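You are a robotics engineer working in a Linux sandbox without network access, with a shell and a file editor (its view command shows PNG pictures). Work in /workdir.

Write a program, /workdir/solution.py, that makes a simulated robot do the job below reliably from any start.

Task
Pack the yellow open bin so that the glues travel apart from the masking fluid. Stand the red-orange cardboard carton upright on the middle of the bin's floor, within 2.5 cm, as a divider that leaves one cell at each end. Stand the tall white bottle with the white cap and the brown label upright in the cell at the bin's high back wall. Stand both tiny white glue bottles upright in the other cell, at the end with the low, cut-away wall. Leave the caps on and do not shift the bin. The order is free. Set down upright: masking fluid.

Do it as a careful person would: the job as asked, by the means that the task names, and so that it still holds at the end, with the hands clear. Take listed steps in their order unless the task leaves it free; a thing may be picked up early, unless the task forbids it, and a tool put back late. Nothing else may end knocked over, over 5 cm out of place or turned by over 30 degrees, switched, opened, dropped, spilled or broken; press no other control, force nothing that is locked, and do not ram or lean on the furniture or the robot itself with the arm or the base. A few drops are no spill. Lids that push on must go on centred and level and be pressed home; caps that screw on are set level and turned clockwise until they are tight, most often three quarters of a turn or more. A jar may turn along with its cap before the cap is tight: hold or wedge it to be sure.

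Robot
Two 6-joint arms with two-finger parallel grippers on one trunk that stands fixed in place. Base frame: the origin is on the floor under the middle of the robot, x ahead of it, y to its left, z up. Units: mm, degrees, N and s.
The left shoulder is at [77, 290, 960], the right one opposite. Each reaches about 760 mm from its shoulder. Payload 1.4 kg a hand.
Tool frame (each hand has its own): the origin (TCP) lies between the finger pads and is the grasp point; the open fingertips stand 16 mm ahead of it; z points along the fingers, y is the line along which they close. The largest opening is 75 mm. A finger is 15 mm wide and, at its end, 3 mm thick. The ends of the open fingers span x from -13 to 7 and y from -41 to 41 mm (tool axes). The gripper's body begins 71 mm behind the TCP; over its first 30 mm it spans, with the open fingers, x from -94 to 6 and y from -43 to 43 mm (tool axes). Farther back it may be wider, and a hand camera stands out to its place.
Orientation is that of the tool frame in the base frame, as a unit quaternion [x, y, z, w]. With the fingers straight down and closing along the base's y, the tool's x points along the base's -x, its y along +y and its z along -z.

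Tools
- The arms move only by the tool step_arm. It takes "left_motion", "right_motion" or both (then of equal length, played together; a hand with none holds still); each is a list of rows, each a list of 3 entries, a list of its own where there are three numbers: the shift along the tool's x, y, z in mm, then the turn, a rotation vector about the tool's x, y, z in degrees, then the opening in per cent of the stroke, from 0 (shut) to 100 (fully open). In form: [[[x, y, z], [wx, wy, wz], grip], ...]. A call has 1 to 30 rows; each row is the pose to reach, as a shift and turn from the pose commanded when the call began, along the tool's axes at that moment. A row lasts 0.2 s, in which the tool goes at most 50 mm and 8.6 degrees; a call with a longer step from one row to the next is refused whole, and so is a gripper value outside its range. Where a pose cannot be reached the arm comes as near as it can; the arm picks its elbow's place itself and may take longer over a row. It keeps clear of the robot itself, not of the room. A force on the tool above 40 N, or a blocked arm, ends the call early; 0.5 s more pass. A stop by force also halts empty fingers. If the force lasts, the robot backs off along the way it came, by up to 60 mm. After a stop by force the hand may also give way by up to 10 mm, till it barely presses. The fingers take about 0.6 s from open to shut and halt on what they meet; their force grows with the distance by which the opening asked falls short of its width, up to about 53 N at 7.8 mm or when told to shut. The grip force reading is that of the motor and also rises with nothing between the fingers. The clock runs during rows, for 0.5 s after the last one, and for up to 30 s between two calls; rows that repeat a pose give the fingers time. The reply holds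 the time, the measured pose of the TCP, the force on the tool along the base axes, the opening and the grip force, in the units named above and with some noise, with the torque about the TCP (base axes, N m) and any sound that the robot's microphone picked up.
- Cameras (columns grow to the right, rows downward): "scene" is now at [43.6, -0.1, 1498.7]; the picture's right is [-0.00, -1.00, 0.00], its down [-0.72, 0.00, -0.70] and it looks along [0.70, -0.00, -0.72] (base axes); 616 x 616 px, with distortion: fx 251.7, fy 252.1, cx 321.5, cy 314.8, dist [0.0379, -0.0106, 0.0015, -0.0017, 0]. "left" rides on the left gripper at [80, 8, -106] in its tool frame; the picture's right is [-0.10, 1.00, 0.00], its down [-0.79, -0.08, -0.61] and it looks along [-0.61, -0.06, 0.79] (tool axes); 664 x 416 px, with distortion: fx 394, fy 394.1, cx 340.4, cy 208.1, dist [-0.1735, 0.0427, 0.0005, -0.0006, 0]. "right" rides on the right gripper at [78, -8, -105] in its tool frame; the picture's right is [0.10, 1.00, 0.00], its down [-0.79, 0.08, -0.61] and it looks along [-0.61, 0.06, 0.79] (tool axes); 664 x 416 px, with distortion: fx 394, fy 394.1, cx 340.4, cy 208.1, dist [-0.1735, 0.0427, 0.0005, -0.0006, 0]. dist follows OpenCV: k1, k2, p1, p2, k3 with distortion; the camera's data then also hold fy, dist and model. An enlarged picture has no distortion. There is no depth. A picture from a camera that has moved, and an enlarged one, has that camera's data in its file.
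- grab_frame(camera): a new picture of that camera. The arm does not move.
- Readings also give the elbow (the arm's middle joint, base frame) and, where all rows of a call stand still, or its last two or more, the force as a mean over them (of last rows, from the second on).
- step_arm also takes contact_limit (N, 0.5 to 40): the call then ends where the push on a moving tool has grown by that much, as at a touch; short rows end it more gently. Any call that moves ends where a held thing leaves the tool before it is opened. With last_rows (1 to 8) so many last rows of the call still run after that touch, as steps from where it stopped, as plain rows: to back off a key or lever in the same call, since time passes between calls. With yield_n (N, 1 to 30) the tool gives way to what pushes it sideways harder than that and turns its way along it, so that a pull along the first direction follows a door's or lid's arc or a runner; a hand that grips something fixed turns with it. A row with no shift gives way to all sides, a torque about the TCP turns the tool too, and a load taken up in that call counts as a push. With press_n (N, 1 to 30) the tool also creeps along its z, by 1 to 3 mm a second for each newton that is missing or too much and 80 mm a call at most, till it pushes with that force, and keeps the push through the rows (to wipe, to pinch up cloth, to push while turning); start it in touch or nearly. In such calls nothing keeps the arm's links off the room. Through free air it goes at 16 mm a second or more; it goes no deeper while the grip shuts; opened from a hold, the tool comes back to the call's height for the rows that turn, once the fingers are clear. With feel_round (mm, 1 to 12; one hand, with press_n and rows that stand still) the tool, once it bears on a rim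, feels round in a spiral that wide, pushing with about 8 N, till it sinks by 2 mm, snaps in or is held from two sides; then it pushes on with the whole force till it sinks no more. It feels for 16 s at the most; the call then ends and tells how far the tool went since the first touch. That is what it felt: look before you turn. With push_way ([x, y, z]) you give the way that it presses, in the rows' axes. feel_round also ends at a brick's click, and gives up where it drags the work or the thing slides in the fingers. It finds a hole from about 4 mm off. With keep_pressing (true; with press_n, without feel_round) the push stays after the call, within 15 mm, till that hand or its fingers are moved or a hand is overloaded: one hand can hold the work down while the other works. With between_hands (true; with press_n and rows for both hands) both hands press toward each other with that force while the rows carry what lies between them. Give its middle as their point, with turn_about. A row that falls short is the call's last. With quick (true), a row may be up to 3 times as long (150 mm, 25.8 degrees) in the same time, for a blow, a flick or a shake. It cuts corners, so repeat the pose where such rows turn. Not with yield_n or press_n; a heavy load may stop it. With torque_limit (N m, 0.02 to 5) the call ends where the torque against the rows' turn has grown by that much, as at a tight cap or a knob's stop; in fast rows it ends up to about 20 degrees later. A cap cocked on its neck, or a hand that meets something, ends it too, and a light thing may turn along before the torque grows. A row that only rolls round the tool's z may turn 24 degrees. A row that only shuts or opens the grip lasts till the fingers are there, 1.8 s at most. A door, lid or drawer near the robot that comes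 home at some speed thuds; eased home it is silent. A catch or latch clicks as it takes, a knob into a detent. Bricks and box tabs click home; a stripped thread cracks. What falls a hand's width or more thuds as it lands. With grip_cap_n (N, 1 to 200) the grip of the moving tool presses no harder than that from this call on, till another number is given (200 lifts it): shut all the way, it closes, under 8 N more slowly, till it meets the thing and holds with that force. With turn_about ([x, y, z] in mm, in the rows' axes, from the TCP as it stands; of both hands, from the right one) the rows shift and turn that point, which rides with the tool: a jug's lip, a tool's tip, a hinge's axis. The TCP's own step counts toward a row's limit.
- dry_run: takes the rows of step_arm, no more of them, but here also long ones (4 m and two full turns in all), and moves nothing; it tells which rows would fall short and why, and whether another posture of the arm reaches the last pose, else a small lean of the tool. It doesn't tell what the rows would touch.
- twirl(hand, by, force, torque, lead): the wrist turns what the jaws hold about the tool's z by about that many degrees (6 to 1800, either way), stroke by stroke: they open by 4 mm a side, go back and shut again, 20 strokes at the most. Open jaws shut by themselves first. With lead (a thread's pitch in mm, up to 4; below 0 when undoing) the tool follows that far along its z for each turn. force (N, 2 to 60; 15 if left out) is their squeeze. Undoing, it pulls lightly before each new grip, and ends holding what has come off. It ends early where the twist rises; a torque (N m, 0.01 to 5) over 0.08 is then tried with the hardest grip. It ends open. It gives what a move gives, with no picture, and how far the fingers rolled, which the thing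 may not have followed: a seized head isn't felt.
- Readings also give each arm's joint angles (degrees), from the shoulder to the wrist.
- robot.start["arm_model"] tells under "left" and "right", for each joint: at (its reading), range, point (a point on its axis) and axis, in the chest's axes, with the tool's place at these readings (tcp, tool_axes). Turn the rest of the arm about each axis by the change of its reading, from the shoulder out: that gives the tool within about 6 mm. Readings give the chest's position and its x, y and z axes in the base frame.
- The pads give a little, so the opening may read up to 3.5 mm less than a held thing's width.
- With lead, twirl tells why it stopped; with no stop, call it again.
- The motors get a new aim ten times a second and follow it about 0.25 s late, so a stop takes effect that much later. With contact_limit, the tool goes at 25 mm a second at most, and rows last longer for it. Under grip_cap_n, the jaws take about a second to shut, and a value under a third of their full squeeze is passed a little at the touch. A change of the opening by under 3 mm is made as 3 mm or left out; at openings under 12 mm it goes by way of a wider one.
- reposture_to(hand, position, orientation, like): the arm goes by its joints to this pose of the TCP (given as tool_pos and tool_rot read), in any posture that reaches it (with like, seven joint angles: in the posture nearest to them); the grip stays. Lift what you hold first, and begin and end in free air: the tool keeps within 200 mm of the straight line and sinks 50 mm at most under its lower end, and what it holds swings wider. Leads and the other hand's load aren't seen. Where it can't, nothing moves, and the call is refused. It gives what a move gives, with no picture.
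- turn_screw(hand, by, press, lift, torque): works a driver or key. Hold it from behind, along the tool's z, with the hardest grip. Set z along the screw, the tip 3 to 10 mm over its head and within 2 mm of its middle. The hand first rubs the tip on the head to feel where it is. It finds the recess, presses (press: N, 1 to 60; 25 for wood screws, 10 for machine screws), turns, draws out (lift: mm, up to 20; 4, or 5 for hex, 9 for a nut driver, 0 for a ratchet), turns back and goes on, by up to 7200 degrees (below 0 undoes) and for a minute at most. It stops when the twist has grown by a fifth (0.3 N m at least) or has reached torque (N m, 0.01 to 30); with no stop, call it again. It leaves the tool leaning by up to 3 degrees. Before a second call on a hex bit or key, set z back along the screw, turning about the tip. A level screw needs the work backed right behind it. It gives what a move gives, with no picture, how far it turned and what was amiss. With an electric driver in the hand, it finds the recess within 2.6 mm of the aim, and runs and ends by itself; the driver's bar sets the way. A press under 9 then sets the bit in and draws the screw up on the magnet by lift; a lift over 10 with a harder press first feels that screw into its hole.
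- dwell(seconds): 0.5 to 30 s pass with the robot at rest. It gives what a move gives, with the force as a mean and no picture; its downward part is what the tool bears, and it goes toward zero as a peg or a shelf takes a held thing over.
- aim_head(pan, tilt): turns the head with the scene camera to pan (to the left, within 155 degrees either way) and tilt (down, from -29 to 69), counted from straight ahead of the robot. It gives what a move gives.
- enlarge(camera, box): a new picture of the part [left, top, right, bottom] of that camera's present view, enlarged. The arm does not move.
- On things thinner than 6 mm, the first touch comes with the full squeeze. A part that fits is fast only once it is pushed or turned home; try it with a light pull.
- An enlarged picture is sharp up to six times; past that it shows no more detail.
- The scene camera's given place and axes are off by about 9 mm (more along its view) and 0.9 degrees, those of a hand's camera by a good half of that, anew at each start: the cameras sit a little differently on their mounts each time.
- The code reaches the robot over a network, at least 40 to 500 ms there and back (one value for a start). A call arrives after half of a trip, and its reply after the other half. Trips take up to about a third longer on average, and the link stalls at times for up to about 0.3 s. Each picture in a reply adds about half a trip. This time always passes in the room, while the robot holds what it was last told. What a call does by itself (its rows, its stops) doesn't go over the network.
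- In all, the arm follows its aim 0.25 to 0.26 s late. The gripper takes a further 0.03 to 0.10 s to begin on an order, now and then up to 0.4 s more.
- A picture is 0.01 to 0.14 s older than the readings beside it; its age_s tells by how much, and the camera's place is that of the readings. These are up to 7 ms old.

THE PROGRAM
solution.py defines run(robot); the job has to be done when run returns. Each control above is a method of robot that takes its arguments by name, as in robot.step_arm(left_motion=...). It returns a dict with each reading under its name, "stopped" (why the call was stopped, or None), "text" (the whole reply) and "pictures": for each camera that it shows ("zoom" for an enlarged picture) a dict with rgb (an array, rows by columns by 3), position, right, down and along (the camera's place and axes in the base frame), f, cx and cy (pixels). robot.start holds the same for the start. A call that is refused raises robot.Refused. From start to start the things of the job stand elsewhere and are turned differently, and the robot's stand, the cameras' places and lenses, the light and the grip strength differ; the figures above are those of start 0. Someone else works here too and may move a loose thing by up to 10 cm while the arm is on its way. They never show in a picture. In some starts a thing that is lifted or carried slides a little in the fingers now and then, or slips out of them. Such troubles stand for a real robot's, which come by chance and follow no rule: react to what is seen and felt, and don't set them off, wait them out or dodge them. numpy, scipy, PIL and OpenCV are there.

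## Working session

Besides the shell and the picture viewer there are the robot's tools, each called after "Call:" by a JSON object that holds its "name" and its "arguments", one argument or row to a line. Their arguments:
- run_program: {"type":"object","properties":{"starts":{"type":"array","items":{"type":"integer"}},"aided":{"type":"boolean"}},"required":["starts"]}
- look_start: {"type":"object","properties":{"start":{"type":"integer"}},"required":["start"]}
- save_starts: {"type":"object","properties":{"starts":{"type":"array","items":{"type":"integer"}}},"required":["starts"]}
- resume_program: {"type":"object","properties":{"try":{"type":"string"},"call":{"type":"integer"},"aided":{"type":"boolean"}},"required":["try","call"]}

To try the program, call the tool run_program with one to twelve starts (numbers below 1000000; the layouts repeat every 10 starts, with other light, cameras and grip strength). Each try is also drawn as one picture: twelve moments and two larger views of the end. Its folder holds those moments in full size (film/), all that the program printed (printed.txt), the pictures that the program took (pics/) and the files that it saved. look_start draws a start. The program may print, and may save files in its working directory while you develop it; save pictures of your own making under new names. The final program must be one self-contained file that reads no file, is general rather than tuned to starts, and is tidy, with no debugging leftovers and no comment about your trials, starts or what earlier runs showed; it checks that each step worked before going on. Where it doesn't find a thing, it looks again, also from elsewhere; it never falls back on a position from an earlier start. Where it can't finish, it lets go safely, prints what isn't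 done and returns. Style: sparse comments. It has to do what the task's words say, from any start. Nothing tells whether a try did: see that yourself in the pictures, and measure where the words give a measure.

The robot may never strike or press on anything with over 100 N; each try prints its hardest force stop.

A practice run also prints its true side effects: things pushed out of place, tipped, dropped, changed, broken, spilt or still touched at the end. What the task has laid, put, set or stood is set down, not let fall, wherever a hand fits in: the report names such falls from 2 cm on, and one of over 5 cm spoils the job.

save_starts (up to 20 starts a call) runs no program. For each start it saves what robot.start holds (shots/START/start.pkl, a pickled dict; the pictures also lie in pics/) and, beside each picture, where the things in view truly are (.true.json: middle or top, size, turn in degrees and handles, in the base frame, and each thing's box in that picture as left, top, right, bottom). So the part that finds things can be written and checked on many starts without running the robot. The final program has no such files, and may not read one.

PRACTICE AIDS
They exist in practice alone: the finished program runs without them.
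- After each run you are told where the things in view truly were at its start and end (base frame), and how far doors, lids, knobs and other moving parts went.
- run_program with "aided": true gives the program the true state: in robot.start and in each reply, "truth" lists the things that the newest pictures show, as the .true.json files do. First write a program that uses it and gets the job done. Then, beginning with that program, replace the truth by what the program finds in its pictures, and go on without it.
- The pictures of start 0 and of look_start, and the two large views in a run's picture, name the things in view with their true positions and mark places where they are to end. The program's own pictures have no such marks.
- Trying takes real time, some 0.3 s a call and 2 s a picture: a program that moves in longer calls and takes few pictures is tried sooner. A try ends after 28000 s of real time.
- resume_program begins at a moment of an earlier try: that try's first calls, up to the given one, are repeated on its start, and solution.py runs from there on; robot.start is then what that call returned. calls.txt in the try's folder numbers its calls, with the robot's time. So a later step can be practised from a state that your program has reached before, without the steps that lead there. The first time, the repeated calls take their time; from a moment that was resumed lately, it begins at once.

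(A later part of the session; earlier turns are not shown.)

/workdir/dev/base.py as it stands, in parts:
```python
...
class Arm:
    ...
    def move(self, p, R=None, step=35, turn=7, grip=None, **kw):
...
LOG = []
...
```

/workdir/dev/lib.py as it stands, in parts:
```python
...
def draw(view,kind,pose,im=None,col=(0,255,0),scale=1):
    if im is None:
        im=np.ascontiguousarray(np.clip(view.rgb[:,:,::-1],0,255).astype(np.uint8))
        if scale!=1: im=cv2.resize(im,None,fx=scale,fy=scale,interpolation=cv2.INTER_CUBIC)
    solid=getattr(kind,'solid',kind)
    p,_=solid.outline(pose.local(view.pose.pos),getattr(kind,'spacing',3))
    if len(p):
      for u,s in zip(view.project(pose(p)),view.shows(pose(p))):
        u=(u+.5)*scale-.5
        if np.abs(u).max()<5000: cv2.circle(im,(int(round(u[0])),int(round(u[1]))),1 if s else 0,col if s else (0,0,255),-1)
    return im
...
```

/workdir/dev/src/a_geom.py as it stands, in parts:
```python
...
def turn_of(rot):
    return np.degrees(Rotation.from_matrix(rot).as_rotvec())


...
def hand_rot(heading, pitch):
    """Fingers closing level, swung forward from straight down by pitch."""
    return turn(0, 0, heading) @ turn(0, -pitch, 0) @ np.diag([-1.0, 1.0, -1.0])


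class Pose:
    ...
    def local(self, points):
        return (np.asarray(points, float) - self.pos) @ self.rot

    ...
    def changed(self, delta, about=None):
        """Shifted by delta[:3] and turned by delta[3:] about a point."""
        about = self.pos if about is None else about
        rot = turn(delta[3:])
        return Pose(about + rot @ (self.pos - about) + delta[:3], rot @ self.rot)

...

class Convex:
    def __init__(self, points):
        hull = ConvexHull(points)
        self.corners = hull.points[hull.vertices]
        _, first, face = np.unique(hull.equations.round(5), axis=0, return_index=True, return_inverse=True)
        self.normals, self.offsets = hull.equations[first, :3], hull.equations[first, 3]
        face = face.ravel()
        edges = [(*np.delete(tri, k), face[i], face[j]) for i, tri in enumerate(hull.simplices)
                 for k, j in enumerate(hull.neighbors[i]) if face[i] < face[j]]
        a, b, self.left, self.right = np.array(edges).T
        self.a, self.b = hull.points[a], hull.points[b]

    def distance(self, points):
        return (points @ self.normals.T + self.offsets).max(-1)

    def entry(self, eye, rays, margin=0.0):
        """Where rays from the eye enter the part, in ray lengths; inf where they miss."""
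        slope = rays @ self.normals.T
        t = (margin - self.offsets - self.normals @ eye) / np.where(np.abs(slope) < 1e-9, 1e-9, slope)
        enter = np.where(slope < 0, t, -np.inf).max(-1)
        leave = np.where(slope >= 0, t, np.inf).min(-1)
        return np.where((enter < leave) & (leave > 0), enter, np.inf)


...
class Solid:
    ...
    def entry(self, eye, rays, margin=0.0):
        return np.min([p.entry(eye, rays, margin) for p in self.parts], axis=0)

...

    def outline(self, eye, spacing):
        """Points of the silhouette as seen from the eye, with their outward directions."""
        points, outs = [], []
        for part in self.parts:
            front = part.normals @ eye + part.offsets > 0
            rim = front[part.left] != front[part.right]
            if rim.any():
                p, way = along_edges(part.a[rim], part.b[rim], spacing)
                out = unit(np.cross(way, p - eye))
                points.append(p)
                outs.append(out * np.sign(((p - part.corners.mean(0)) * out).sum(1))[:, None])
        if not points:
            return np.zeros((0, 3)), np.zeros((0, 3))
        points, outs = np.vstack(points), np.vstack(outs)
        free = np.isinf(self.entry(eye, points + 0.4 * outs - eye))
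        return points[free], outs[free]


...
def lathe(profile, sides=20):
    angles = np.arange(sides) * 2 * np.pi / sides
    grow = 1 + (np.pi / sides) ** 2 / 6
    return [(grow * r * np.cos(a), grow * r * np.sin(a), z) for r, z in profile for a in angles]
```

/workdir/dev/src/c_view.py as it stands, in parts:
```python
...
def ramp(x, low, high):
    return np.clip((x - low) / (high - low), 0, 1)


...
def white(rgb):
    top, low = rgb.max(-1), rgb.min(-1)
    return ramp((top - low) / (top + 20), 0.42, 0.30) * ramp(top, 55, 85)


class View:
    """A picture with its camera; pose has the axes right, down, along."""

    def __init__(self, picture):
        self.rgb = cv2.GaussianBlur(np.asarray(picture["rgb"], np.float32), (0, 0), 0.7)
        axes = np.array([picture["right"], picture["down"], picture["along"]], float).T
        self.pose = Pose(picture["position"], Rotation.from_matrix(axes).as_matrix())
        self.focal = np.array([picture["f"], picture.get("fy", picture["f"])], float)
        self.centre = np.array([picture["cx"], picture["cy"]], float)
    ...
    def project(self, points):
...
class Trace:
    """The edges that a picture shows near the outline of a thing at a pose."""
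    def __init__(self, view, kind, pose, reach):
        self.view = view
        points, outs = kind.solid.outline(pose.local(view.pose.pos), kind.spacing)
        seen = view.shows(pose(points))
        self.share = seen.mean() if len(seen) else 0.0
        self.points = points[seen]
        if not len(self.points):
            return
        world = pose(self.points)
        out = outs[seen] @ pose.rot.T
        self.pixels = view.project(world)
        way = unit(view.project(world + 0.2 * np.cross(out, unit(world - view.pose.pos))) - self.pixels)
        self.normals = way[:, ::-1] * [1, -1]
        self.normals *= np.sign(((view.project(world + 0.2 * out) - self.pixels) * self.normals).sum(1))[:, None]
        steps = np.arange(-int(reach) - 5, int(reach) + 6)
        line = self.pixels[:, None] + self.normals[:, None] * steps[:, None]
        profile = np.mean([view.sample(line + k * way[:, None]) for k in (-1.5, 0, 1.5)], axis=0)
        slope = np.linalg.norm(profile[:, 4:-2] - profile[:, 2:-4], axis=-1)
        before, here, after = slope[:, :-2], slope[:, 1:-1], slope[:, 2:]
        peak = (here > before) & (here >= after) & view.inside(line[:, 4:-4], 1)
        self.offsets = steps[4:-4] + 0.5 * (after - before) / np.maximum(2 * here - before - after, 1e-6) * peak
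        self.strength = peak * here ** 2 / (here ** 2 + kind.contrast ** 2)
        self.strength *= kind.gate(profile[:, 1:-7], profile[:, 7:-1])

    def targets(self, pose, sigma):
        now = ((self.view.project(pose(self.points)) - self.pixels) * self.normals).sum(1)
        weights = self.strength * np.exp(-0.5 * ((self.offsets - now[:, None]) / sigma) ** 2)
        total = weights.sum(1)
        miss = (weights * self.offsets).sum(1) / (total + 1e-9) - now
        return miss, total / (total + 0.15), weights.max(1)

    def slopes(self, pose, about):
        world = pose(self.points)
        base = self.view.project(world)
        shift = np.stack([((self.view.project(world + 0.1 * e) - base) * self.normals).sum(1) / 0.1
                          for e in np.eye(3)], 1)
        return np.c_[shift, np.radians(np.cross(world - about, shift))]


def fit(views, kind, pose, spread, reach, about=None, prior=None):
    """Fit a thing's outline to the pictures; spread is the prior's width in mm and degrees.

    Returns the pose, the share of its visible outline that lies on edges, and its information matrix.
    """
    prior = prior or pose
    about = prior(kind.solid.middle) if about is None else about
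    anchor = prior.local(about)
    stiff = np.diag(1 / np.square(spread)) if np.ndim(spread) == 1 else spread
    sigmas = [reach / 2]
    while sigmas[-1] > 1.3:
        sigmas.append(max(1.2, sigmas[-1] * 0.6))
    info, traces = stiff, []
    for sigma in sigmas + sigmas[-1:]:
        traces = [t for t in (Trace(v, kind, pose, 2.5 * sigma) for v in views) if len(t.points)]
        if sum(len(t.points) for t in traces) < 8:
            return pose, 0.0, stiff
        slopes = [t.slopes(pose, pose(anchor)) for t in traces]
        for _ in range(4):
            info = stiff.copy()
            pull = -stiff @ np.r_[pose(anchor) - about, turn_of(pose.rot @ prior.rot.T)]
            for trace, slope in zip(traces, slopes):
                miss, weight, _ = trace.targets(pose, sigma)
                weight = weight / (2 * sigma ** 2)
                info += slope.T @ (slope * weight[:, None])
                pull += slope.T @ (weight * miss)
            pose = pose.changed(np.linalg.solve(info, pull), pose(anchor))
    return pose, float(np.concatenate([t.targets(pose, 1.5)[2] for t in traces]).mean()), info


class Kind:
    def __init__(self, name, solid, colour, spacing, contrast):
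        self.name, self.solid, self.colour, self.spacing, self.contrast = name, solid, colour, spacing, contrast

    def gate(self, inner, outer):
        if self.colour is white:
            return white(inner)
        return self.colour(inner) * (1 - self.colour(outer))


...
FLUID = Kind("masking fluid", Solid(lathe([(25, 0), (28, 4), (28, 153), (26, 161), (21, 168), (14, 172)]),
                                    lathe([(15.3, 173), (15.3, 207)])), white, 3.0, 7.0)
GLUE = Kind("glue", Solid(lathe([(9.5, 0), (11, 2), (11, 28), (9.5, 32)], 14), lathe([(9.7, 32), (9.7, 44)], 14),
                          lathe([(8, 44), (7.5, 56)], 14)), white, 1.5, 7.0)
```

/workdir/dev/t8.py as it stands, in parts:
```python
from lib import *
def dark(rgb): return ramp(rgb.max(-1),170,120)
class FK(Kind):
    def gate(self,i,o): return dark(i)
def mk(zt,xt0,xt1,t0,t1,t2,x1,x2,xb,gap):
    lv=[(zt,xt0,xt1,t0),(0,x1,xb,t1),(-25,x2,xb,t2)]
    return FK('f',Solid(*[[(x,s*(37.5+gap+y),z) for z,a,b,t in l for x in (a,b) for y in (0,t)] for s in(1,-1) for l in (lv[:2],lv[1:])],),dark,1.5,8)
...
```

View /workdir/dev/m0.png

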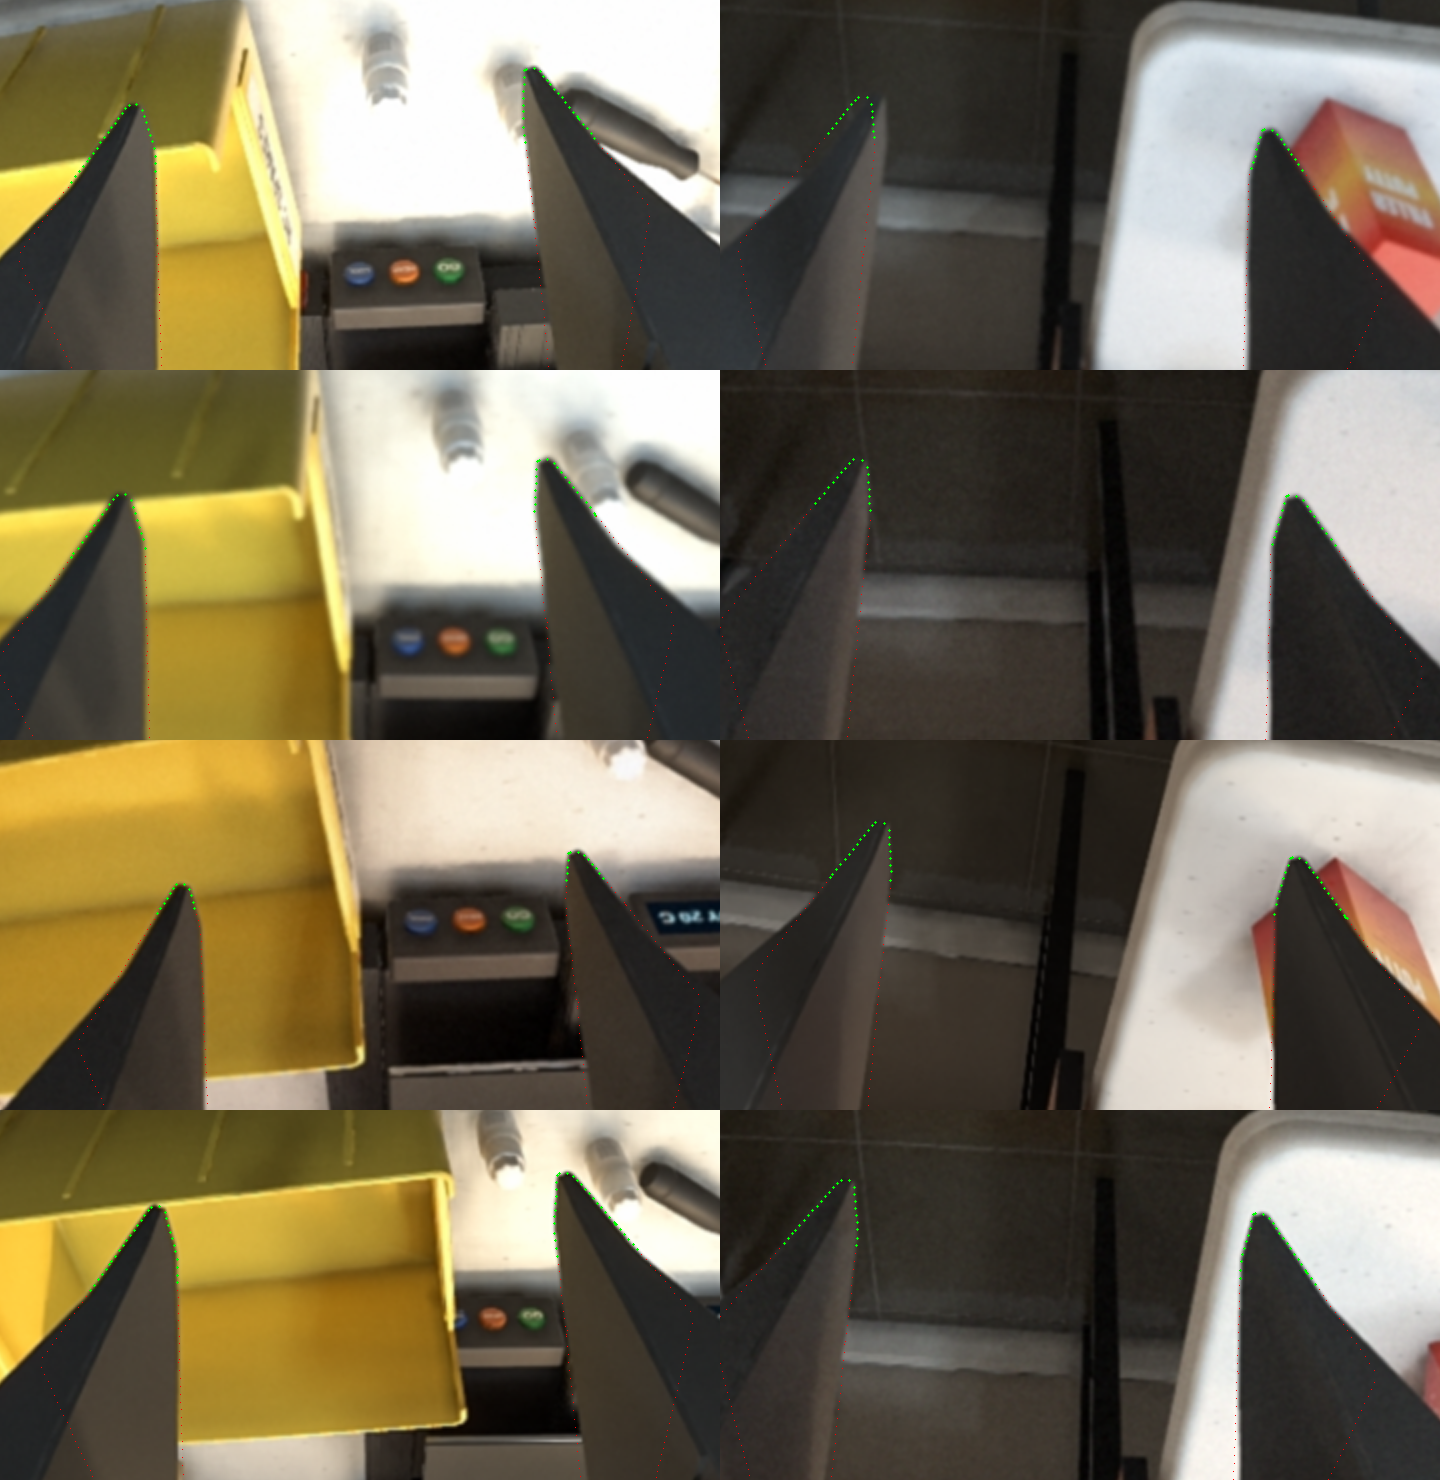

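```bash
cd /workdir/dev
python3 - <<'EOF'
import re
s=open('src/c_view.py').read()
a=s.index('def fit(views'); b=s.index('class Kind:')
s=s[:a]+'''def fit(sightings, about, stiff, reach):
    """Find the rigid shift that lays the outlines of (view, kind, pose) sightings on the pictures' edges.

    stiff is the prior's information on the shift (mm) and turn (degrees) about the given point, or
    its six widths. Returns the shift as a pose, each outline's support and the pictures' information.
    """
    stiff = np.diag(1 / np.square(stiff)) if np.ndim(stiff) == 1 else stiff
    sigmas = [reach / 2]
    while sigmas[-1] > 1.3:
        sigmas.append(max(1.2, sigmas[-1] * 0.6))
    shift, info = Pose(), np.zeros((6, 6))
    for sigma in sigmas + sigmas[-1:]:
        traces = [(Trace(view, kind, shift @ pose, 2.5 * sigma), pose) for view, kind, pose in sightings]
        active = [(t, pose, t.slopes(shift @ pose, shift(about))) for t, pose in traces if len(t.points)]
        for _ in range(4):
            info = np.zeros((6, 6))
            pull = -stiff @ twist(shift, about)
            for trace, pose, slope in active:
                miss, weight, _ = trace.targets(shift @ pose, sigma)
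                weight = weight / (2 * sigma ** 2)
                info += slope.T @ (slope * weight[:, None])
                pull += slope.T @ (weight * miss)
            shift = shift.changed(np.linalg.solve(info + stiff, pull), shift(about))
    return shift, [trace.support(shift @ pose) for trace, pose in traces], info


'''+s[b:]
s=s.replace('''    def slopes(self, pose, about):''','''    def support(self, pose):
        """The share of the visible outline that lies on edges; nothing if too little is visible."""
        return float(self.targets(pose, 1.5)[2].mean()) if len(self.points) >= 12 else 0.0

    def slopes(self, pose, about):''')
s=s.replace("kind.solid.outline(pose.local(view.pose.pos), kind.spacing)","kind.solid.outline(pose.local(view.pose.pos), kind.spacing, kind.colour is white)")
s=s.replace('''        if self.colour is white:
            return white(inner)''','''        if self.colour in (white, dark):
            return self.colour(inner)''')
s=s.replace('''class View:''','''def dark(rgb):
    return ramp(rgb.max(-1), 190, 140)


class View:''')
s=s.replace("lathe([(8, 44), (7.5, 56)], 14))","lathe([(7.8, 44), (7.6, 55.5)], 14), lathe([(7.5, 55.5), (7.5, 56)], 14))")
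s=s.replace("lathe([(15.3, 173), (15.3, 207)]))","lathe([(15.3, 173), (15.3, 206.5)]), lathe([(15, 206.5), (15, 207)]))")
open('src/c_view.py','w').write(s)
s=open('src/a_geom.py').read()
s=s.replace('''class Convex:''','''def twist(shift, about):
    return np.r_[shift(about) - about, turn_of(shift.rot)]


class Convex:''')
s=s.replace("def outline(self, eye, spacing):","def outline(self, eye, spacing, inner=False):")
s=s.replace('''        free = np.isinf(self.entry(eye, points + 0.4 * outs - eye))
''','''        free = self.entry(eye, points + 0.3 * outs - eye) > (0.997 if inner else 1e9)
''')
s=s.replace('as seen from the eye, with their outward directions."""','as seen from the eye (with inner, of each part), and their outward ways."""')
open('src/a_geom.py','w').write(s)
s=open('lib.py').read()
s=s.replace("getattr(kind,'spacing',3))","getattr(kind,'spacing',3),getattr(kind,'colour',0) is white)")
open('lib.py','w').write(s)
EOF
cat > e3.py <<'EOF'
_print=print
def print(*a): _print(*a,file=open('log.txt','a'))
def keep(tag, r):
    LOG.append((tag, r)); return r
def run(robot):
    S = {'r': robot.start}
    L, R = Arm(robot, 'left', S), Arm(robot, 'right', S)
    T = robot.start['truth']
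    keep('start',robot.start)
    def th(n): return [t for t in T if t['name'] == n and 'centre' in t]
    def zoom(tag, P, size):
        u = project(sc, P); half=size*sc['f']/((np.array(P)-sc['position'])@sc['along'])
        r = robot.enlarge(camera='scene', box=[max(0,int(u[0] - half)), int(u[1] - half), min(615,int(u[0] + half)), int(u[1] + half)])
        r['read'] = S['r']
        return keep(tag, r)
    def shot(tag, A):
        r = robot.grab_frame(camera=A.hand); r['read'] = S['r']
        return keep(tag, r)
    for A, s in ((L, 1), (R, -1)):
        p, M = A.pose()
        A.move([p[0] - 20, p[1], 1040], hand_rot(0, 20))
        A.move([280, s * 420, 1100], hand_rot(0, 30))
    S['r']=robot.aim_head(pan=0,tilt=55)
    sc = keep('scene', robot.grab_frame(camera='scene'))['pictures']['scene']
    B = np.array(th('parts bin')[0]['centre']); C = np.array(th('putty carton')[0]['centre']); F = np.array(th('masking fluid bottle')[0]['centre'])
    G = sorted([np.array(t['centre']) for t in th('glue bottle')], key=lambda g: g[1])
    zoom('bin', B, 170); zoom('tileL', B+[20,260,-30], 220); zoom('tileR', B+[60,-260,0], 250); zoom('glue', (G[0] + G[1]) / 2, 120)
    def at(P, z, back=0, hd=0): return [P[0] - back * np.cos(np.radians(hd)), P[1] - back * np.sin(np.radians(hd)), z]
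    L.move([330, 250, 1000], hand_rot(-20, 25))
    for P, z, bk, hd, pt, g in ((G[1], 930, 80, -45, 15,100), (G[1], 860, 40, -10, 8,60), (G[0], 890, 40, -30, 8,60), (G[0], 890, 10, -90, 8,100), (B + [0, 85, 0], 870, 0, -90, 8,30), (B + [0, 70, 0], 815, 0, -90, 8,30),(B + [0, 70, 0], 880, 0, -90, 8,30), (B + [-100, 70, 0], 930, 0, -20, 15,100)):
        L.move(at(P, z, bk, hd), hand_rot(hd, pt),grip=g); L.move(at(P, z, bk, hd), hand_rot(hd, pt)); shot('L', L)
    L.move([280, 420, 1100], hand_rot(0, 30))
    for P, z, bk, hd, pt, g in ((B, 960, 170, 30, 25,50), (C, 930, 120, 20, 40,100), (C, 900, 20, -10, 40,100), (F, 1000, 150, 10, 40,50), (B+[0,-70,0], 960, 170, 45, 50,100), (B, 930, 130, 0, 42,100), (B, 920, 0, 0, 42,80)):
        R.move(at(P, z, bk, hd), hand_rot(hd, pt),grip=g); R.move(at(P, z, bk, hd), hand_rot(hd, pt)); shot('R', R)
    zoom('hand', B+[0,0,100], 200)
    pickle.dump(LOG, open('log.pkl', 'wb'))
EOF
cat kin.py base.py e3.py > ../solution.py
```

```text
(no output)
```

Call:
{"name": "run_program", "arguments": {
  "starts": [1,2,5,9],
  "aided": true
}}

```text
start 1: the program ran to its end; ended at 52 s after 58 calls; force stops 0; side effects: none; picture: runs/005_start1/film.png
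truly, at the start (base frame, mm): putty carton middle [433.0, -232.0, 802.0], turned -117.0 degrees; parts bin top [440.0, -50.0, 744.0], turned 180.0 degrees; masking fluid bottle middle [557.0, -257.0, 842.0], turned 89.0 degrees; glue bottle middle [408.0, 124.0, 762.0], turned -90.0 degrees; glue bottle middle [434.0, 184.0, 762.0], turned -90.0 degrees; lid middle [408.0, 124.0, 784.0], turned -90.0 degrees; lid middle [434.0, 184.0, 784.0], turned -90.0 degrees; parts bin middle [440.0, -50.0, 802.0], turned 180.0 degrees; cool button middle [523.0, 94.0, 770.0], slid to -0.0 (shut 0.0, open 3.0); preheat button middle [526.0, 118.0, 770.0], slid to -0.0 (shut 0.0, open 3.0); print button middle [528.0, 142.0, 770.0], slid to -0.0 (shut 0.0, open 3.0); hex driver middle [485.0, 264.0, 750.0], turned 54.0 degrees; print head middle [647.0, 181.0, 1011.0], slid to -0.0 (shut -90.0, open 30.0); light bar switch middle [562.0, 304.0, 765.0], turned to 12.0 degrees (shut -12.0, open 12.0); left rear truck wheel middle [404.0, 419.0, 793.0], turned to 0.0 degrees (shut 0.0, open 360.0); lid middle [557.0, -257.0, 930.0], turned 89.0 degrees
truly, at the end (base frame, mm): putty carton middle [433.0, -232.0, 802.0], turned -117.0 degrees; parts bin top [440.0, -50.0, 744.0], turned 180.0 degrees; masking fluid bottle middle [557.0, -257.0, 842.0], turned 89.0 degrees; glue bottle middle [408.0, 124.0, 762.0], turned -90.0 degrees; glue bottle middle [434.0, 184.0, 762.0], turned -90.0 degrees; parts bin middle [440.0, -50.0, 802.0], turned 180.0 degrees; lid middle [408.0, 124.0, 784.0], turned -90.0 degrees; cool button middle [523.0, 94.0, 770.0], slid to -0.0 (shut 0.0, open 3.0); lid middle [557.0, -257.0, 930.0], turned 89.0 degrees; preheat button middle [526.0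, 118.0, 770.0], slid to -0.0 (shut 0.0, open 3.0); print button middle [528.0, 142.0, 770.0], slid to -0.0 (shut 0.0, open 3.0); lid middle [434.0, 184.0, 784.0], turned -90.0 degrees; cordless drill middle [675.0, -201.0, 870.0], turned -123.0 degrees; drill trigger middle [687.0, -183.0, 888.0], slid to -0.0 (shut 0.0, open 8.0); drill chuck middle [728.0, -118.0, 927.0], turned to -0.0 degrees (shut 0.0, open 360.0); drill battery middle [685.0, -185.0, 762.0], turned -123.0 degrees
truly, parts that move: cool button slides from 0 (shut) to 3 (open) mm: -0 at the start, -0 to -0 on the way, -0 at the end; preheat button slides from 0 (shut) to 3 (open) mm: -0 at the start, -0 to -0 on the way, -0 at the end; print button slides from 0 (shut) to 3 (open) mm: -0 at the start, -0 to -0 on the way, -0 at the end; print head slides from -90 (shut) to 30 (open) mm: -0 at the start, -0 to -0 on the way, -0 at the end; light bar switch turns from -12 (shut) to 12 (open) degrees: 12 at the start, 12 to 12 on the way, 12 at the end; left rear truck wheel turns from 0 (shut) to 360 (open) degrees: 0 at the start, 0 to 0 on the way, 0 at the end; long nose pliers handle turns from -4 (shut) to 24 (open) degrees: 0 at the start, 0 to 0 on the way, 0 at the end; right rear truck wheel turns from 0 (shut) to 360 (open) degrees: 0 at the start, 0 to 0 on the way, 0 at the end

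start 2: the program ran to its end; ended at 68 s after 58 calls; force stops 0; side effects: none; picture: runs/005_start2/film.png
truly, at the start (base frame, mm): putty carton middle [403.0, -349.0, 802.0], turned -119.0 degrees; parts bin top [390.0, -50.0, 744.0], turned 180.0 degrees; masking fluid bottle middle [516.0, -155.0, 842.0], turned -90.0 degrees; glue bottle middle [358.0, 124.0, 762.0], turned -90.0 degrees; glue bottle middle [384.0, 184.0, 762.0], turned -90.0 degrees; lid middle [358.0, 124.0, 784.0], turned -90.0 degrees; lid middle [384.0, 184.0, 784.0], turned -90.0 degrees; parts bin middle [390.0, -50.0, 802.0], turned 180.0 degrees; cool button middle [473.0, 94.0, 770.0], slid to -0.0 (shut 0.0, open 3.0); preheat button middle [476.0, 118.0, 770.0], slid to -0.0 (shut 0.0, open 3.0); print button middle [478.0, 142.0, 770.0], slid to -0.0 (shut 0.0, open 3.0); hex driver middle [435.0, 264.0, 750.0], turned 54.0 degrees; print head middle [597.0, 181.0, 1011.0], slid to -0.0 (shut -90.0, open 30.0); lid middle [516.0, -155.0, 930.0], turned -90.0 degrees; pleated test print middle [638.0, 162.0, 913.0], turned -89.0 degrees; print bed middle [630.0, 166.0, 826.0], slid to 0.0 (shut -30.0, open 110.0)
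truly, at the end (base frame, mm): putty carton middle [403.0, -349.0, 802.0], turned -119.0 degrees; parts bin top [390.0, -50.0, 744.0], turned 180.0 degrees; masking fluid bottle middle [516.0, -155.0, 842.0], turned -90.0 degrees; glue bottle middle [358.0, 124.0, 762.0], turned -90.0 degrees; glue bottle middle [384.0, 184.0, 762.0], turned -90.0 degrees; parts bin middle [390.0, -50.0, 802.0], turned 180.0 degrees; lid middle [516.0, -155.0, 930.0], turned -90.0 degrees; lid middle [358.0, 124.0, 784.0], turned -90.0 degrees; cool button middle [473.0, 94.0, 770.0], slid to -0.0 (shut 0.0, open 3.0); preheat button middle [476.0, 118.0, 770.0], slid to -0.0 (shut 0.0, open 3.0); print button middle [478.0, 142.0, 770.0], slid to -0.0 (shut 0.0, open 3.0); lid middle [384.0, 184.0, 784.0], turned -90.0 degrees; drill trigger middle [637.0, -183.0, 888.0], slid to -0.0 (shut 0.0, open 8.0); cordless drill middle [625.0, -201.0, 870.0], turned -123.0 degrees; drill chuck middle [678.0, -118.0, 927.0], turned to -0.0 degrees (shut 0.0, open 360.0); truck body shell middle [450.0, 567.0, 892.0], turned -90.0 degrees
truly, parts that move: cool button slides from 0 (shut) to 3 (open) mm: -0 at the start, -0 to -0 on the way, -0 at the end; preheat button slides from 0 (shut) to 3 (open) mm: -0 at the start, -0 to -0 on the way, -0 at the end; print button slides from 0 (shut) to 3 (open) mm: -0 at the start, -0 to -0 on the way, -0 at the end; print head slides from -90 (shut) to 30 (open) mm: -0 at the start, -0 to -0 on the way, -0 at the end; print bed slides from -30 (shut) to 110 (open) mm: 0 at the start, 0 to 0 on the way, 0 at the end; left rear truck wheel turns from 0 (shut) to 360 (open) degrees: 0 at the start, 0 to 0 on the way, 0 at the end; long nose pliers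 handle turns from -4 (shut) to 24 (open) degrees: 0 at the start, 0 to 0 on the way, 0 at the end; right rear truck wheel turns from 0 (shut) to 360 (open) degrees: 0 at the start, 0 to 0 on the way, 0 at the end

start 5: the program ran to its end; ended at 73 s after 58 calls; force stops 0; side effects: none; picture: runs/005_start5/film.png
truly, at the start (base frame, mm): putty carton middle [489.0, -226.0, 802.0], turned -1.0 degrees; parts bin top [476.0, -4.0, 744.0], turned -178.0 degrees; masking fluid bottle middle [606.0, -214.0, 842.0], turned 156.0 degrees; glue bottle middle [458.0, 174.0, 762.0], turned -90.0 degrees; glue bottle middle [484.0, 234.0, 762.0], turned -90.0 degrees; lid middle [458.0, 174.0, 784.0], turned -90.0 degrees; lid middle [484.0, 234.0, 784.0], turned -90.0 degrees; parts bin middle [476.0, -4.0, 802.0], turned -178.0 degrees; cool button middle [573.0, 144.0, 770.0], slid to -0.0 (shut 0.0, open 3.0); preheat button middle [576.0, 168.0, 770.0], slid to -0.0 (shut 0.0, open 3.0); print button middle [578.0, 192.0, 770.0], slid to -0.0 (shut 0.0, open 3.0); hex driver middle [535.0, 314.0, 750.0], turned 54.0 degrees; print head middle [697.0, 231.0, 1011.0], slid to -0.0 (shut -90.0, open 30.0); lid middle [606.0, -214.0, 930.0], turned 156.0 degrees; left rear truck wheel middle [454.0, 469.0, 793.0], turned to 0.0 degrees (shut 0.0, open 360.0); light bar switch middle [612.0, 354.0, 765.0], turned to 12.0 degrees (shut -12.0, open 12.0)
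truly, at the end (base frame, mm): putty carton middle [489.0, -226.0, 802.0], turned -1.0 degrees; parts bin top [476.0, -4.0, 744.0], turned -178.0 degrees; masking fluid bottle middle [606.0, -214.0, 842.0], turned 156.0 degrees; glue bottle middle [458.0, 174.0, 762.0], turned -90.0 degrees; glue bottle middle [484.0, 234.0, 762.0], turned -90.0 degrees; parts bin middle [476.0, -4.0, 802.0], turned -178.0 degrees; lid middle [458.0, 174.0, 784.0], turned -90.0 degrees; cool button middle [573.0, 144.0, 770.0], slid to -0.0 (shut 0.0, open 3.0); lid middle [606.0, -214.0, 930.0], turned 156.0 degrees; preheat button middle [576.0, 168.0, 770.0], slid to -0.0 (shut 0.0, open 3.0); print button middle [578.0, 192.0, 770.0], slid to -0.0 (shut 0.0, open 3.0); lid middle [484.0, 234.0, 784.0], turned -90.0 degrees; cordless drill middle [725.0, -151.0, 870.0], turned -123.0 degrees; drill trigger middle [737.0, -133.0, 888.0], slid to -0.0 (shut 0.0, open 8.0); drill chuck middle [778.0, -68.0, 927.0], turned to -0.0 degrees (shut 0.0, open 360.0); drill battery middle [735.0, -135.0, 762.0], turned -123.0 degrees
truly, parts that move: cool button slides from 0 (shut) to 3 (open) mm: -0 at the start, -0 to -0 on the way, -0 at the end; preheat button slides from 0 (shut) to 3 (open) mm: -0 at the start, -0 to -0 on the way, -0 at the end; print button slides from 0 (shut) to 3 (open) mm: -0 at the start, -0 to -0 on the way, -0 at the end; print head slides from -90 (shut) to 30 (open) mm: -0 at the start, -0 to -0 on the way, -0 at the end; left rear truck wheel turns from 0 (shut) to 360 (open) degrees: 0 at the start, 0 to 0 on the way, 0 at the end; light bar switch turns from -12 (shut) to 12 (open) degrees: 12 at the start, 12 to 12 on the way, 12 at the end; printer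 power switch turns from -12 (shut) to 12 (open) degrees: 12 at the start, 12 to 12 on the way, 12 at the end; long nose pliers handle turns from -4 (shut) to 24 (open) degrees: 0 at the start, 0 to 0 on the way, 0 at the end

start 9: the program ran to its end; ended at 53 s after 58 calls; force stops 0; side effects: none; picture: runs/005_start9/film.png
truly, at the start (base frame, mm): putty carton middle [432.0, -231.0, 802.0], turned 8.0 degrees; parts bin top [397.0, 45.0, 744.0], turned -176.0 degrees; masking fluid bottle middle [487.0, -156.0, 842.0], turned -89.0 degrees; glue bottle middle [358.0, 224.0, 762.0], turned -90.0 degrees; glue bottle middle [384.0, 284.0, 762.0], turned -90.0 degrees; lid middle [358.0, 224.0, 784.0], turned -90.0 degrees; lid middle [384.0, 284.0, 784.0], turned -90.0 degrees; cool button middle [473.0, 194.0, 770.0], slid to -0.0 (shut 0.0, open 3.0); preheat button middle [476.0, 218.0, 770.0], slid to -0.0 (shut 0.0, open 3.0); print button middle [478.0, 242.0, 770.0], slid to -0.0 (shut 0.0, open 3.0); printer power switch middle [485.0, 156.0, 765.0], turned to 12.0 degrees (shut -12.0, open 12.0); hex driver middle [435.0, 364.0, 750.0], turned 54.0 degrees; parts bin middle [397.0, 45.0, 802.0], turned -176.0 degrees; pleated test print middle [638.0, 262.0, 913.0], turned -89.0 degrees; print bed middle [630.0, 266.0, 826.0], slid to 0.0 (shut -30.0, open 110.0); light bar switch middle [512.0, 404.0, 765.0], turned to 12.0 degrees (shut -12.0, open 12.0)
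truly, at the end (base frame, mm): putty carton middle [432.0, -231.0, 802.0], turned 8.0 degrees; masking fluid bottle middle [487.0, -156.0, 842.0], turned -89.0 degrees; glue bottle middle [358.0, 224.0, 762.0], turned -90.0 degrees; glue bottle middle [384.0, 284.0, 762.0], turned -90.0 degrees; parts bin middle [397.0, 45.0, 802.0], turned -176.0 degrees; lid middle [487.0, -156.0, 930.0], turned -89.0 degrees; cool button middle [473.0, 194.0, 770.0], slid to -0.0 (shut 0.0, open 3.0); lid middle [358.0, 224.0, 784.0], turned -90.0 degrees; preheat button middle [476.0, 218.0, 770.0], slid to -0.0 (shut 0.0, open 3.0); print button middle [478.0, 242.0, 770.0], slid to -0.0 (shut 0.0, open 3.0); cordless drill middle [625.0, -100.0, 870.0], turned -123.0 degrees; drill trigger middle [637.0, -83.0, 888.0], slid to -0.0 (shut 0.0, open 8.0); lid middle [384.0, 284.0, 784.0], turned -90.0 degrees; drill chuck middle [678.0, -18.0, 927.0], turned to -0.0 degrees (shut 0.0, open 360.0); drill battery middle [635.0, -85.0, 762.0], turned -123.0 degrees; battery release latch middle [667.0, -36.0, 764.0], turned to -0.0 degrees (shut 0.0, open 10.0)
truly, parts that move: cool button slides from 0 (shut) to 3 (open) mm: -0 at the start, -0 to -0 on the way, -0 at the end; preheat button slides from 0 (shut) to 3 (open) mm: -0 at the start, -0 to -0 on the way, -0 at the end; print button slides from 0 (shut) to 3 (open) mm: -0 at the start, -0 to -0 on the way, -0 at the end; printer power switch turns from -12 (shut) to 12 (open) degrees: 12 at the start, 12 to 12 on the way, 12 at the end; print bed slides from -30 (shut) to 110 (open) mm: 0 at the start, 0 to 0 on the way, 0 at the end; light bar switch turns from -12 (shut) to 12 (open) degrees: 12 at the start, 12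 to 12 on the way, 12 at the end; printer gantry slides from -158 (shut) to 60 (open) mm: -0 at the start, -0 to -0 on the way, -0 at the end; left rear truck wheel turns from 0 (shut) to 360 (open) degrees: 0 at the start, 0 to 0 on the way, 0 at the end
```

```bash
cd /workdir; ls; ls dev dev/src runs
```

```text
dev
pics
runs
shots
solution.py
start0
dev:
base.py
e1.py
e2.py
e3.py
kin.py
lib.py
m0.png
m1.png
m2.png
src
t1.py
t2.py
t3.py
t4.py
t5.py
t6.py
t7.py
t8.py

dev/src:
a_geom.py
b_models.py
c_view.py

runs:
002_start0
003_start0
003_start3
004_start0
004_start3
005_start1
005_start2
005_start5
005_start9
```

```bash
cd /workdir/dev; cat src/a_geom.py src/b_models.py
```

```text
import functools
import itertools

import cv2
import numpy as np
from scipy.spatial import ConvexHull
from scipy.spatial.transform import Rotation

UP = np.array([0.0, 0.0, 1.0])


# ---------------------------------------------------------------- geometry

def turn(*degrees):
    return Rotation.from_rotvec(np.radians(np.ravel(degrees))).as_matrix()


def turn_of(rot):
    return np.degrees(Rotation.from_matrix(rot).as_rotvec())


def unit(v):
    return v / np.maximum(np.linalg.norm(v, axis=-1, keepdims=True), 1e-9)


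def wrap(angle, period=360):
    return (angle + period / 2) % period - period / 2


def bearing(v):
    return np.degrees(np.arctan2(v[1], v[0]))


def hand_rot(heading, pitch):
    """Fingers closing level, swung forward from straight down by pitch."""
    return turn(0, 0, heading) @ turn(0, -pitch, 0) @ np.diag([-1.0, 1.0, -1.0])


class Pose:
    def __init__(self, pos=(0, 0, 0), rot=np.eye(3)):
        self.pos, self.rot = np.array(pos, float), np.array(rot, float)

    def __matmul__(self, other):
        return Pose(self.rot @ other.pos + self.pos, self.rot @ other.rot)

    def __call__(self, points):
        return np.asarray(points, float) @ self.rot.T + self.pos

    def local(self, points):
        return (np.asarray(points, float) - self.pos) @ self.rot

    def inv(self):
        return Pose(-self.pos @ self.rot, self.rot.T)

    def shifted(self, *by):
        return Pose(self.pos + np.ravel(by), self.rot)

    def changed(self, delta, about=None):
        """Shifted by delta[:3] and turned by delta[3:] about a point."""
        about = self.pos if about is None else about
        rot = turn(delta[3:])
        return Pose(about + rot @ (self.pos - about) + delta[:3], rot @ self.rot)

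    @property
    def yaw(self):
        return bearing(self.rot[:, 0])

    @property
    def tilt(self):
        return np.degrees(np.arccos(np.clip(self.rot[2, 2], -1, 1)))


def twist(shift, about):
    return np.r_[shift(about) - about, turn_of(shift.rot)]


class Convex:
    def __init__(self, points):
        hull = ConvexHull(points)
        self.corners = hull.points[hull.vertices]
        _, first, face = np.unique(hull.equations.round(5), axis=0, return_index=True, return_inverse=True)
        self.normals, self.offsets = hull.equations[first, :3], hull.equations[first, 3]
        face = face.ravel()
        edges = [(*np.delete(tri, k), face[i], face[j]) for i, tri in enumerate(hull.simplices)
                 for k, j in enumerate(hull.neighbors[i]) if face[i] < face[j]]
        a, b, self.left, self.right = np.array(edges).T
        self.a, self.b = hull.points[a], hull.points[b]

    def distance(self, points):
        return (points @ self.normals.T + self.offsets).max(-1)

    def entry(self, eye, rays, margin=0.0):
        """Where rays from the eye enter the part, in ray lengths; inf where they miss."""
        slope = rays @ self.normals.T
        t = (margin - self.offsets - self.normals @ eye) / np.where(np.abs(slope) < 1e-9, 1e-9, slope)
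        enter = np.where(slope < 0, t, -np.inf).max(-1)
        leave = np.where(slope >= 0, t, np.inf).min(-1)
        return np.where((enter < leave) & (leave > 0), enter, np.inf)


def along_edges(a, b, spacing):
    ends = np.cumsum(np.linalg.norm(b - a, axis=1))
    s = np.arange(spacing / 2, ends[-1], spacing)
    i = np.searchsorted(ends, s)
    way = unit(b - a)[i]
    return b[i] - way * (ends[i] - s)[:, None], way


class Solid:
    """A union of convex parts."""

    def __init__(self, *parts):
        self.parts = [Convex(np.array(p, float)) for p in parts]
        self.corners = np.vstack([p.corners for p in self.parts])
        self.middle = (self.corners.min(0) + self.corners.max(0)) / 2

    def distance(self, points):
        return np.min([p.distance(points) for p in self.parts], axis=0)

    def entry(self, eye, rays, margin=0.0):
        return np.min([p.entry(eye, rays, margin) for p in self.parts], axis=0)

    def skeleton(self, spacing):
        return np.vstack([self.corners] + [along_edges(p.a, p.b, spacing)[0] for p in self.parts])

    def outline(self, eye, spacing, inner=False):
        """Points of the silhouette as seen from the eye (with inner, of each part), and their outward ways."""
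        points, outs = [], []
        for part in self.parts:
            front = part.normals @ eye + part.offsets > 0
            rim = front[part.left] != front[part.right]
            if rim.any():
                p, way = along_edges(part.a[rim], part.b[rim], spacing)
                out = unit(np.cross(way, p - eye))
                points.append(p)
                outs.append(out * np.sign(((p - part.corners.mean(0)) * out).sum(1))[:, None])
        if not points:
            return np.zeros((0, 3)), np.zeros((0, 3))
        points, outs = np.vstack(points), np.vstack(outs)
        free = self.entry(eye, points + 0.3 * outs - eye) > (0.997 if inner else 1e9)
        return points[free], outs[free]


def box(xs, ys, zs):
    return list(itertools.product(xs, ys, zs))


def prism(corners, zs):
    return [(x, y, z) for x, y in corners for z in zs]


def lathe(profile, sides=20):
    angles = np.arange(sides) * 2 * np.pi / sides
    grow = 1 + (np.pi / sides) ** 2 / 6
    return [(grow * r * np.cos(a), grow * r * np.sin(a), z) for r, z in profile for a in angles]


# ---------------------------------------------------------------- shapes (mm)

TABLE = 740.0
FLOOR = 4.0
RIM = 125.0


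def bin_solid():
    """x runs toward the low wall; the walls lean out a little."""
    def part(corners, zs):
        return [(x + np.sign(x) * 4 * z / RIM, y + np.sign(y) * 2 * z / RIM, z) for x, y in corners for z in zs]

    def slab(xs, ys, zs):
        return part(itertools.product(xs, ys), zs)

    parts = [slab((-113.5, -110.5), (-69.5, 69.5), (0, RIM)), slab((110.5, 113.5), (-69.5, 69.5), (0, 70)),
             slab((-110.5, 110.5), (-69, 69), (0, FLOOR)), slab((-110.5, -102), (-66, 66), (105, 118))]
    for s in (1, -1):
        wall = [(-111, 72), (111, 72), (-113.5, 69.5), (113.5, 69.5), (-113.5, 69), (113.5, 69)]
        parts += [part([(x, s * y) for x, y in wall], (0, RIM)), slab((110.5, 113.5), (s * 69.5, s * 61.5), (0, RIM))]
    return Solid(*parts)


def finger_parts(width):
    # Each level: z, the two ends in x, the thickness.
    lower = [(16, -7, 6, 3), (-6, -24, 7, 9), (-36, -52, 7, 18)]
    upper = [(-36, -52, 7, 18), (-54, -94, 7, 24), (-71, -94, 7, 24)]
    return [[(x, s * (width / 2 + y), z) for z, x0, x1, thick in levels for x in (x0, x1) for y in (0, thick)]
            for s in (1, -1) for levels in (lower, upper)]


@functools.lru_cache(None)
def hand_solid(width):
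    def drum(radius, z0, z1):
        return np.array(lathe([(radius, z0), (radius, z1)], 10)) - [44, 0, 0]

    return Solid(*finger_parts(width), box((-94, 7), (-43, 43), (-88, -62)), box((-92, -70), (-18, 18), (-106, -86)),
                 drum(29, -145, -86), drum(75, -260, -140),
                 box((-16, 80), (-13, 13), (-122, -111)), box((70, 100), (-23, 23), (-129, -99)))


@functools.lru_cache(None)
def hand_points(width):
    return hand_solid(width).skeleton(7)
```

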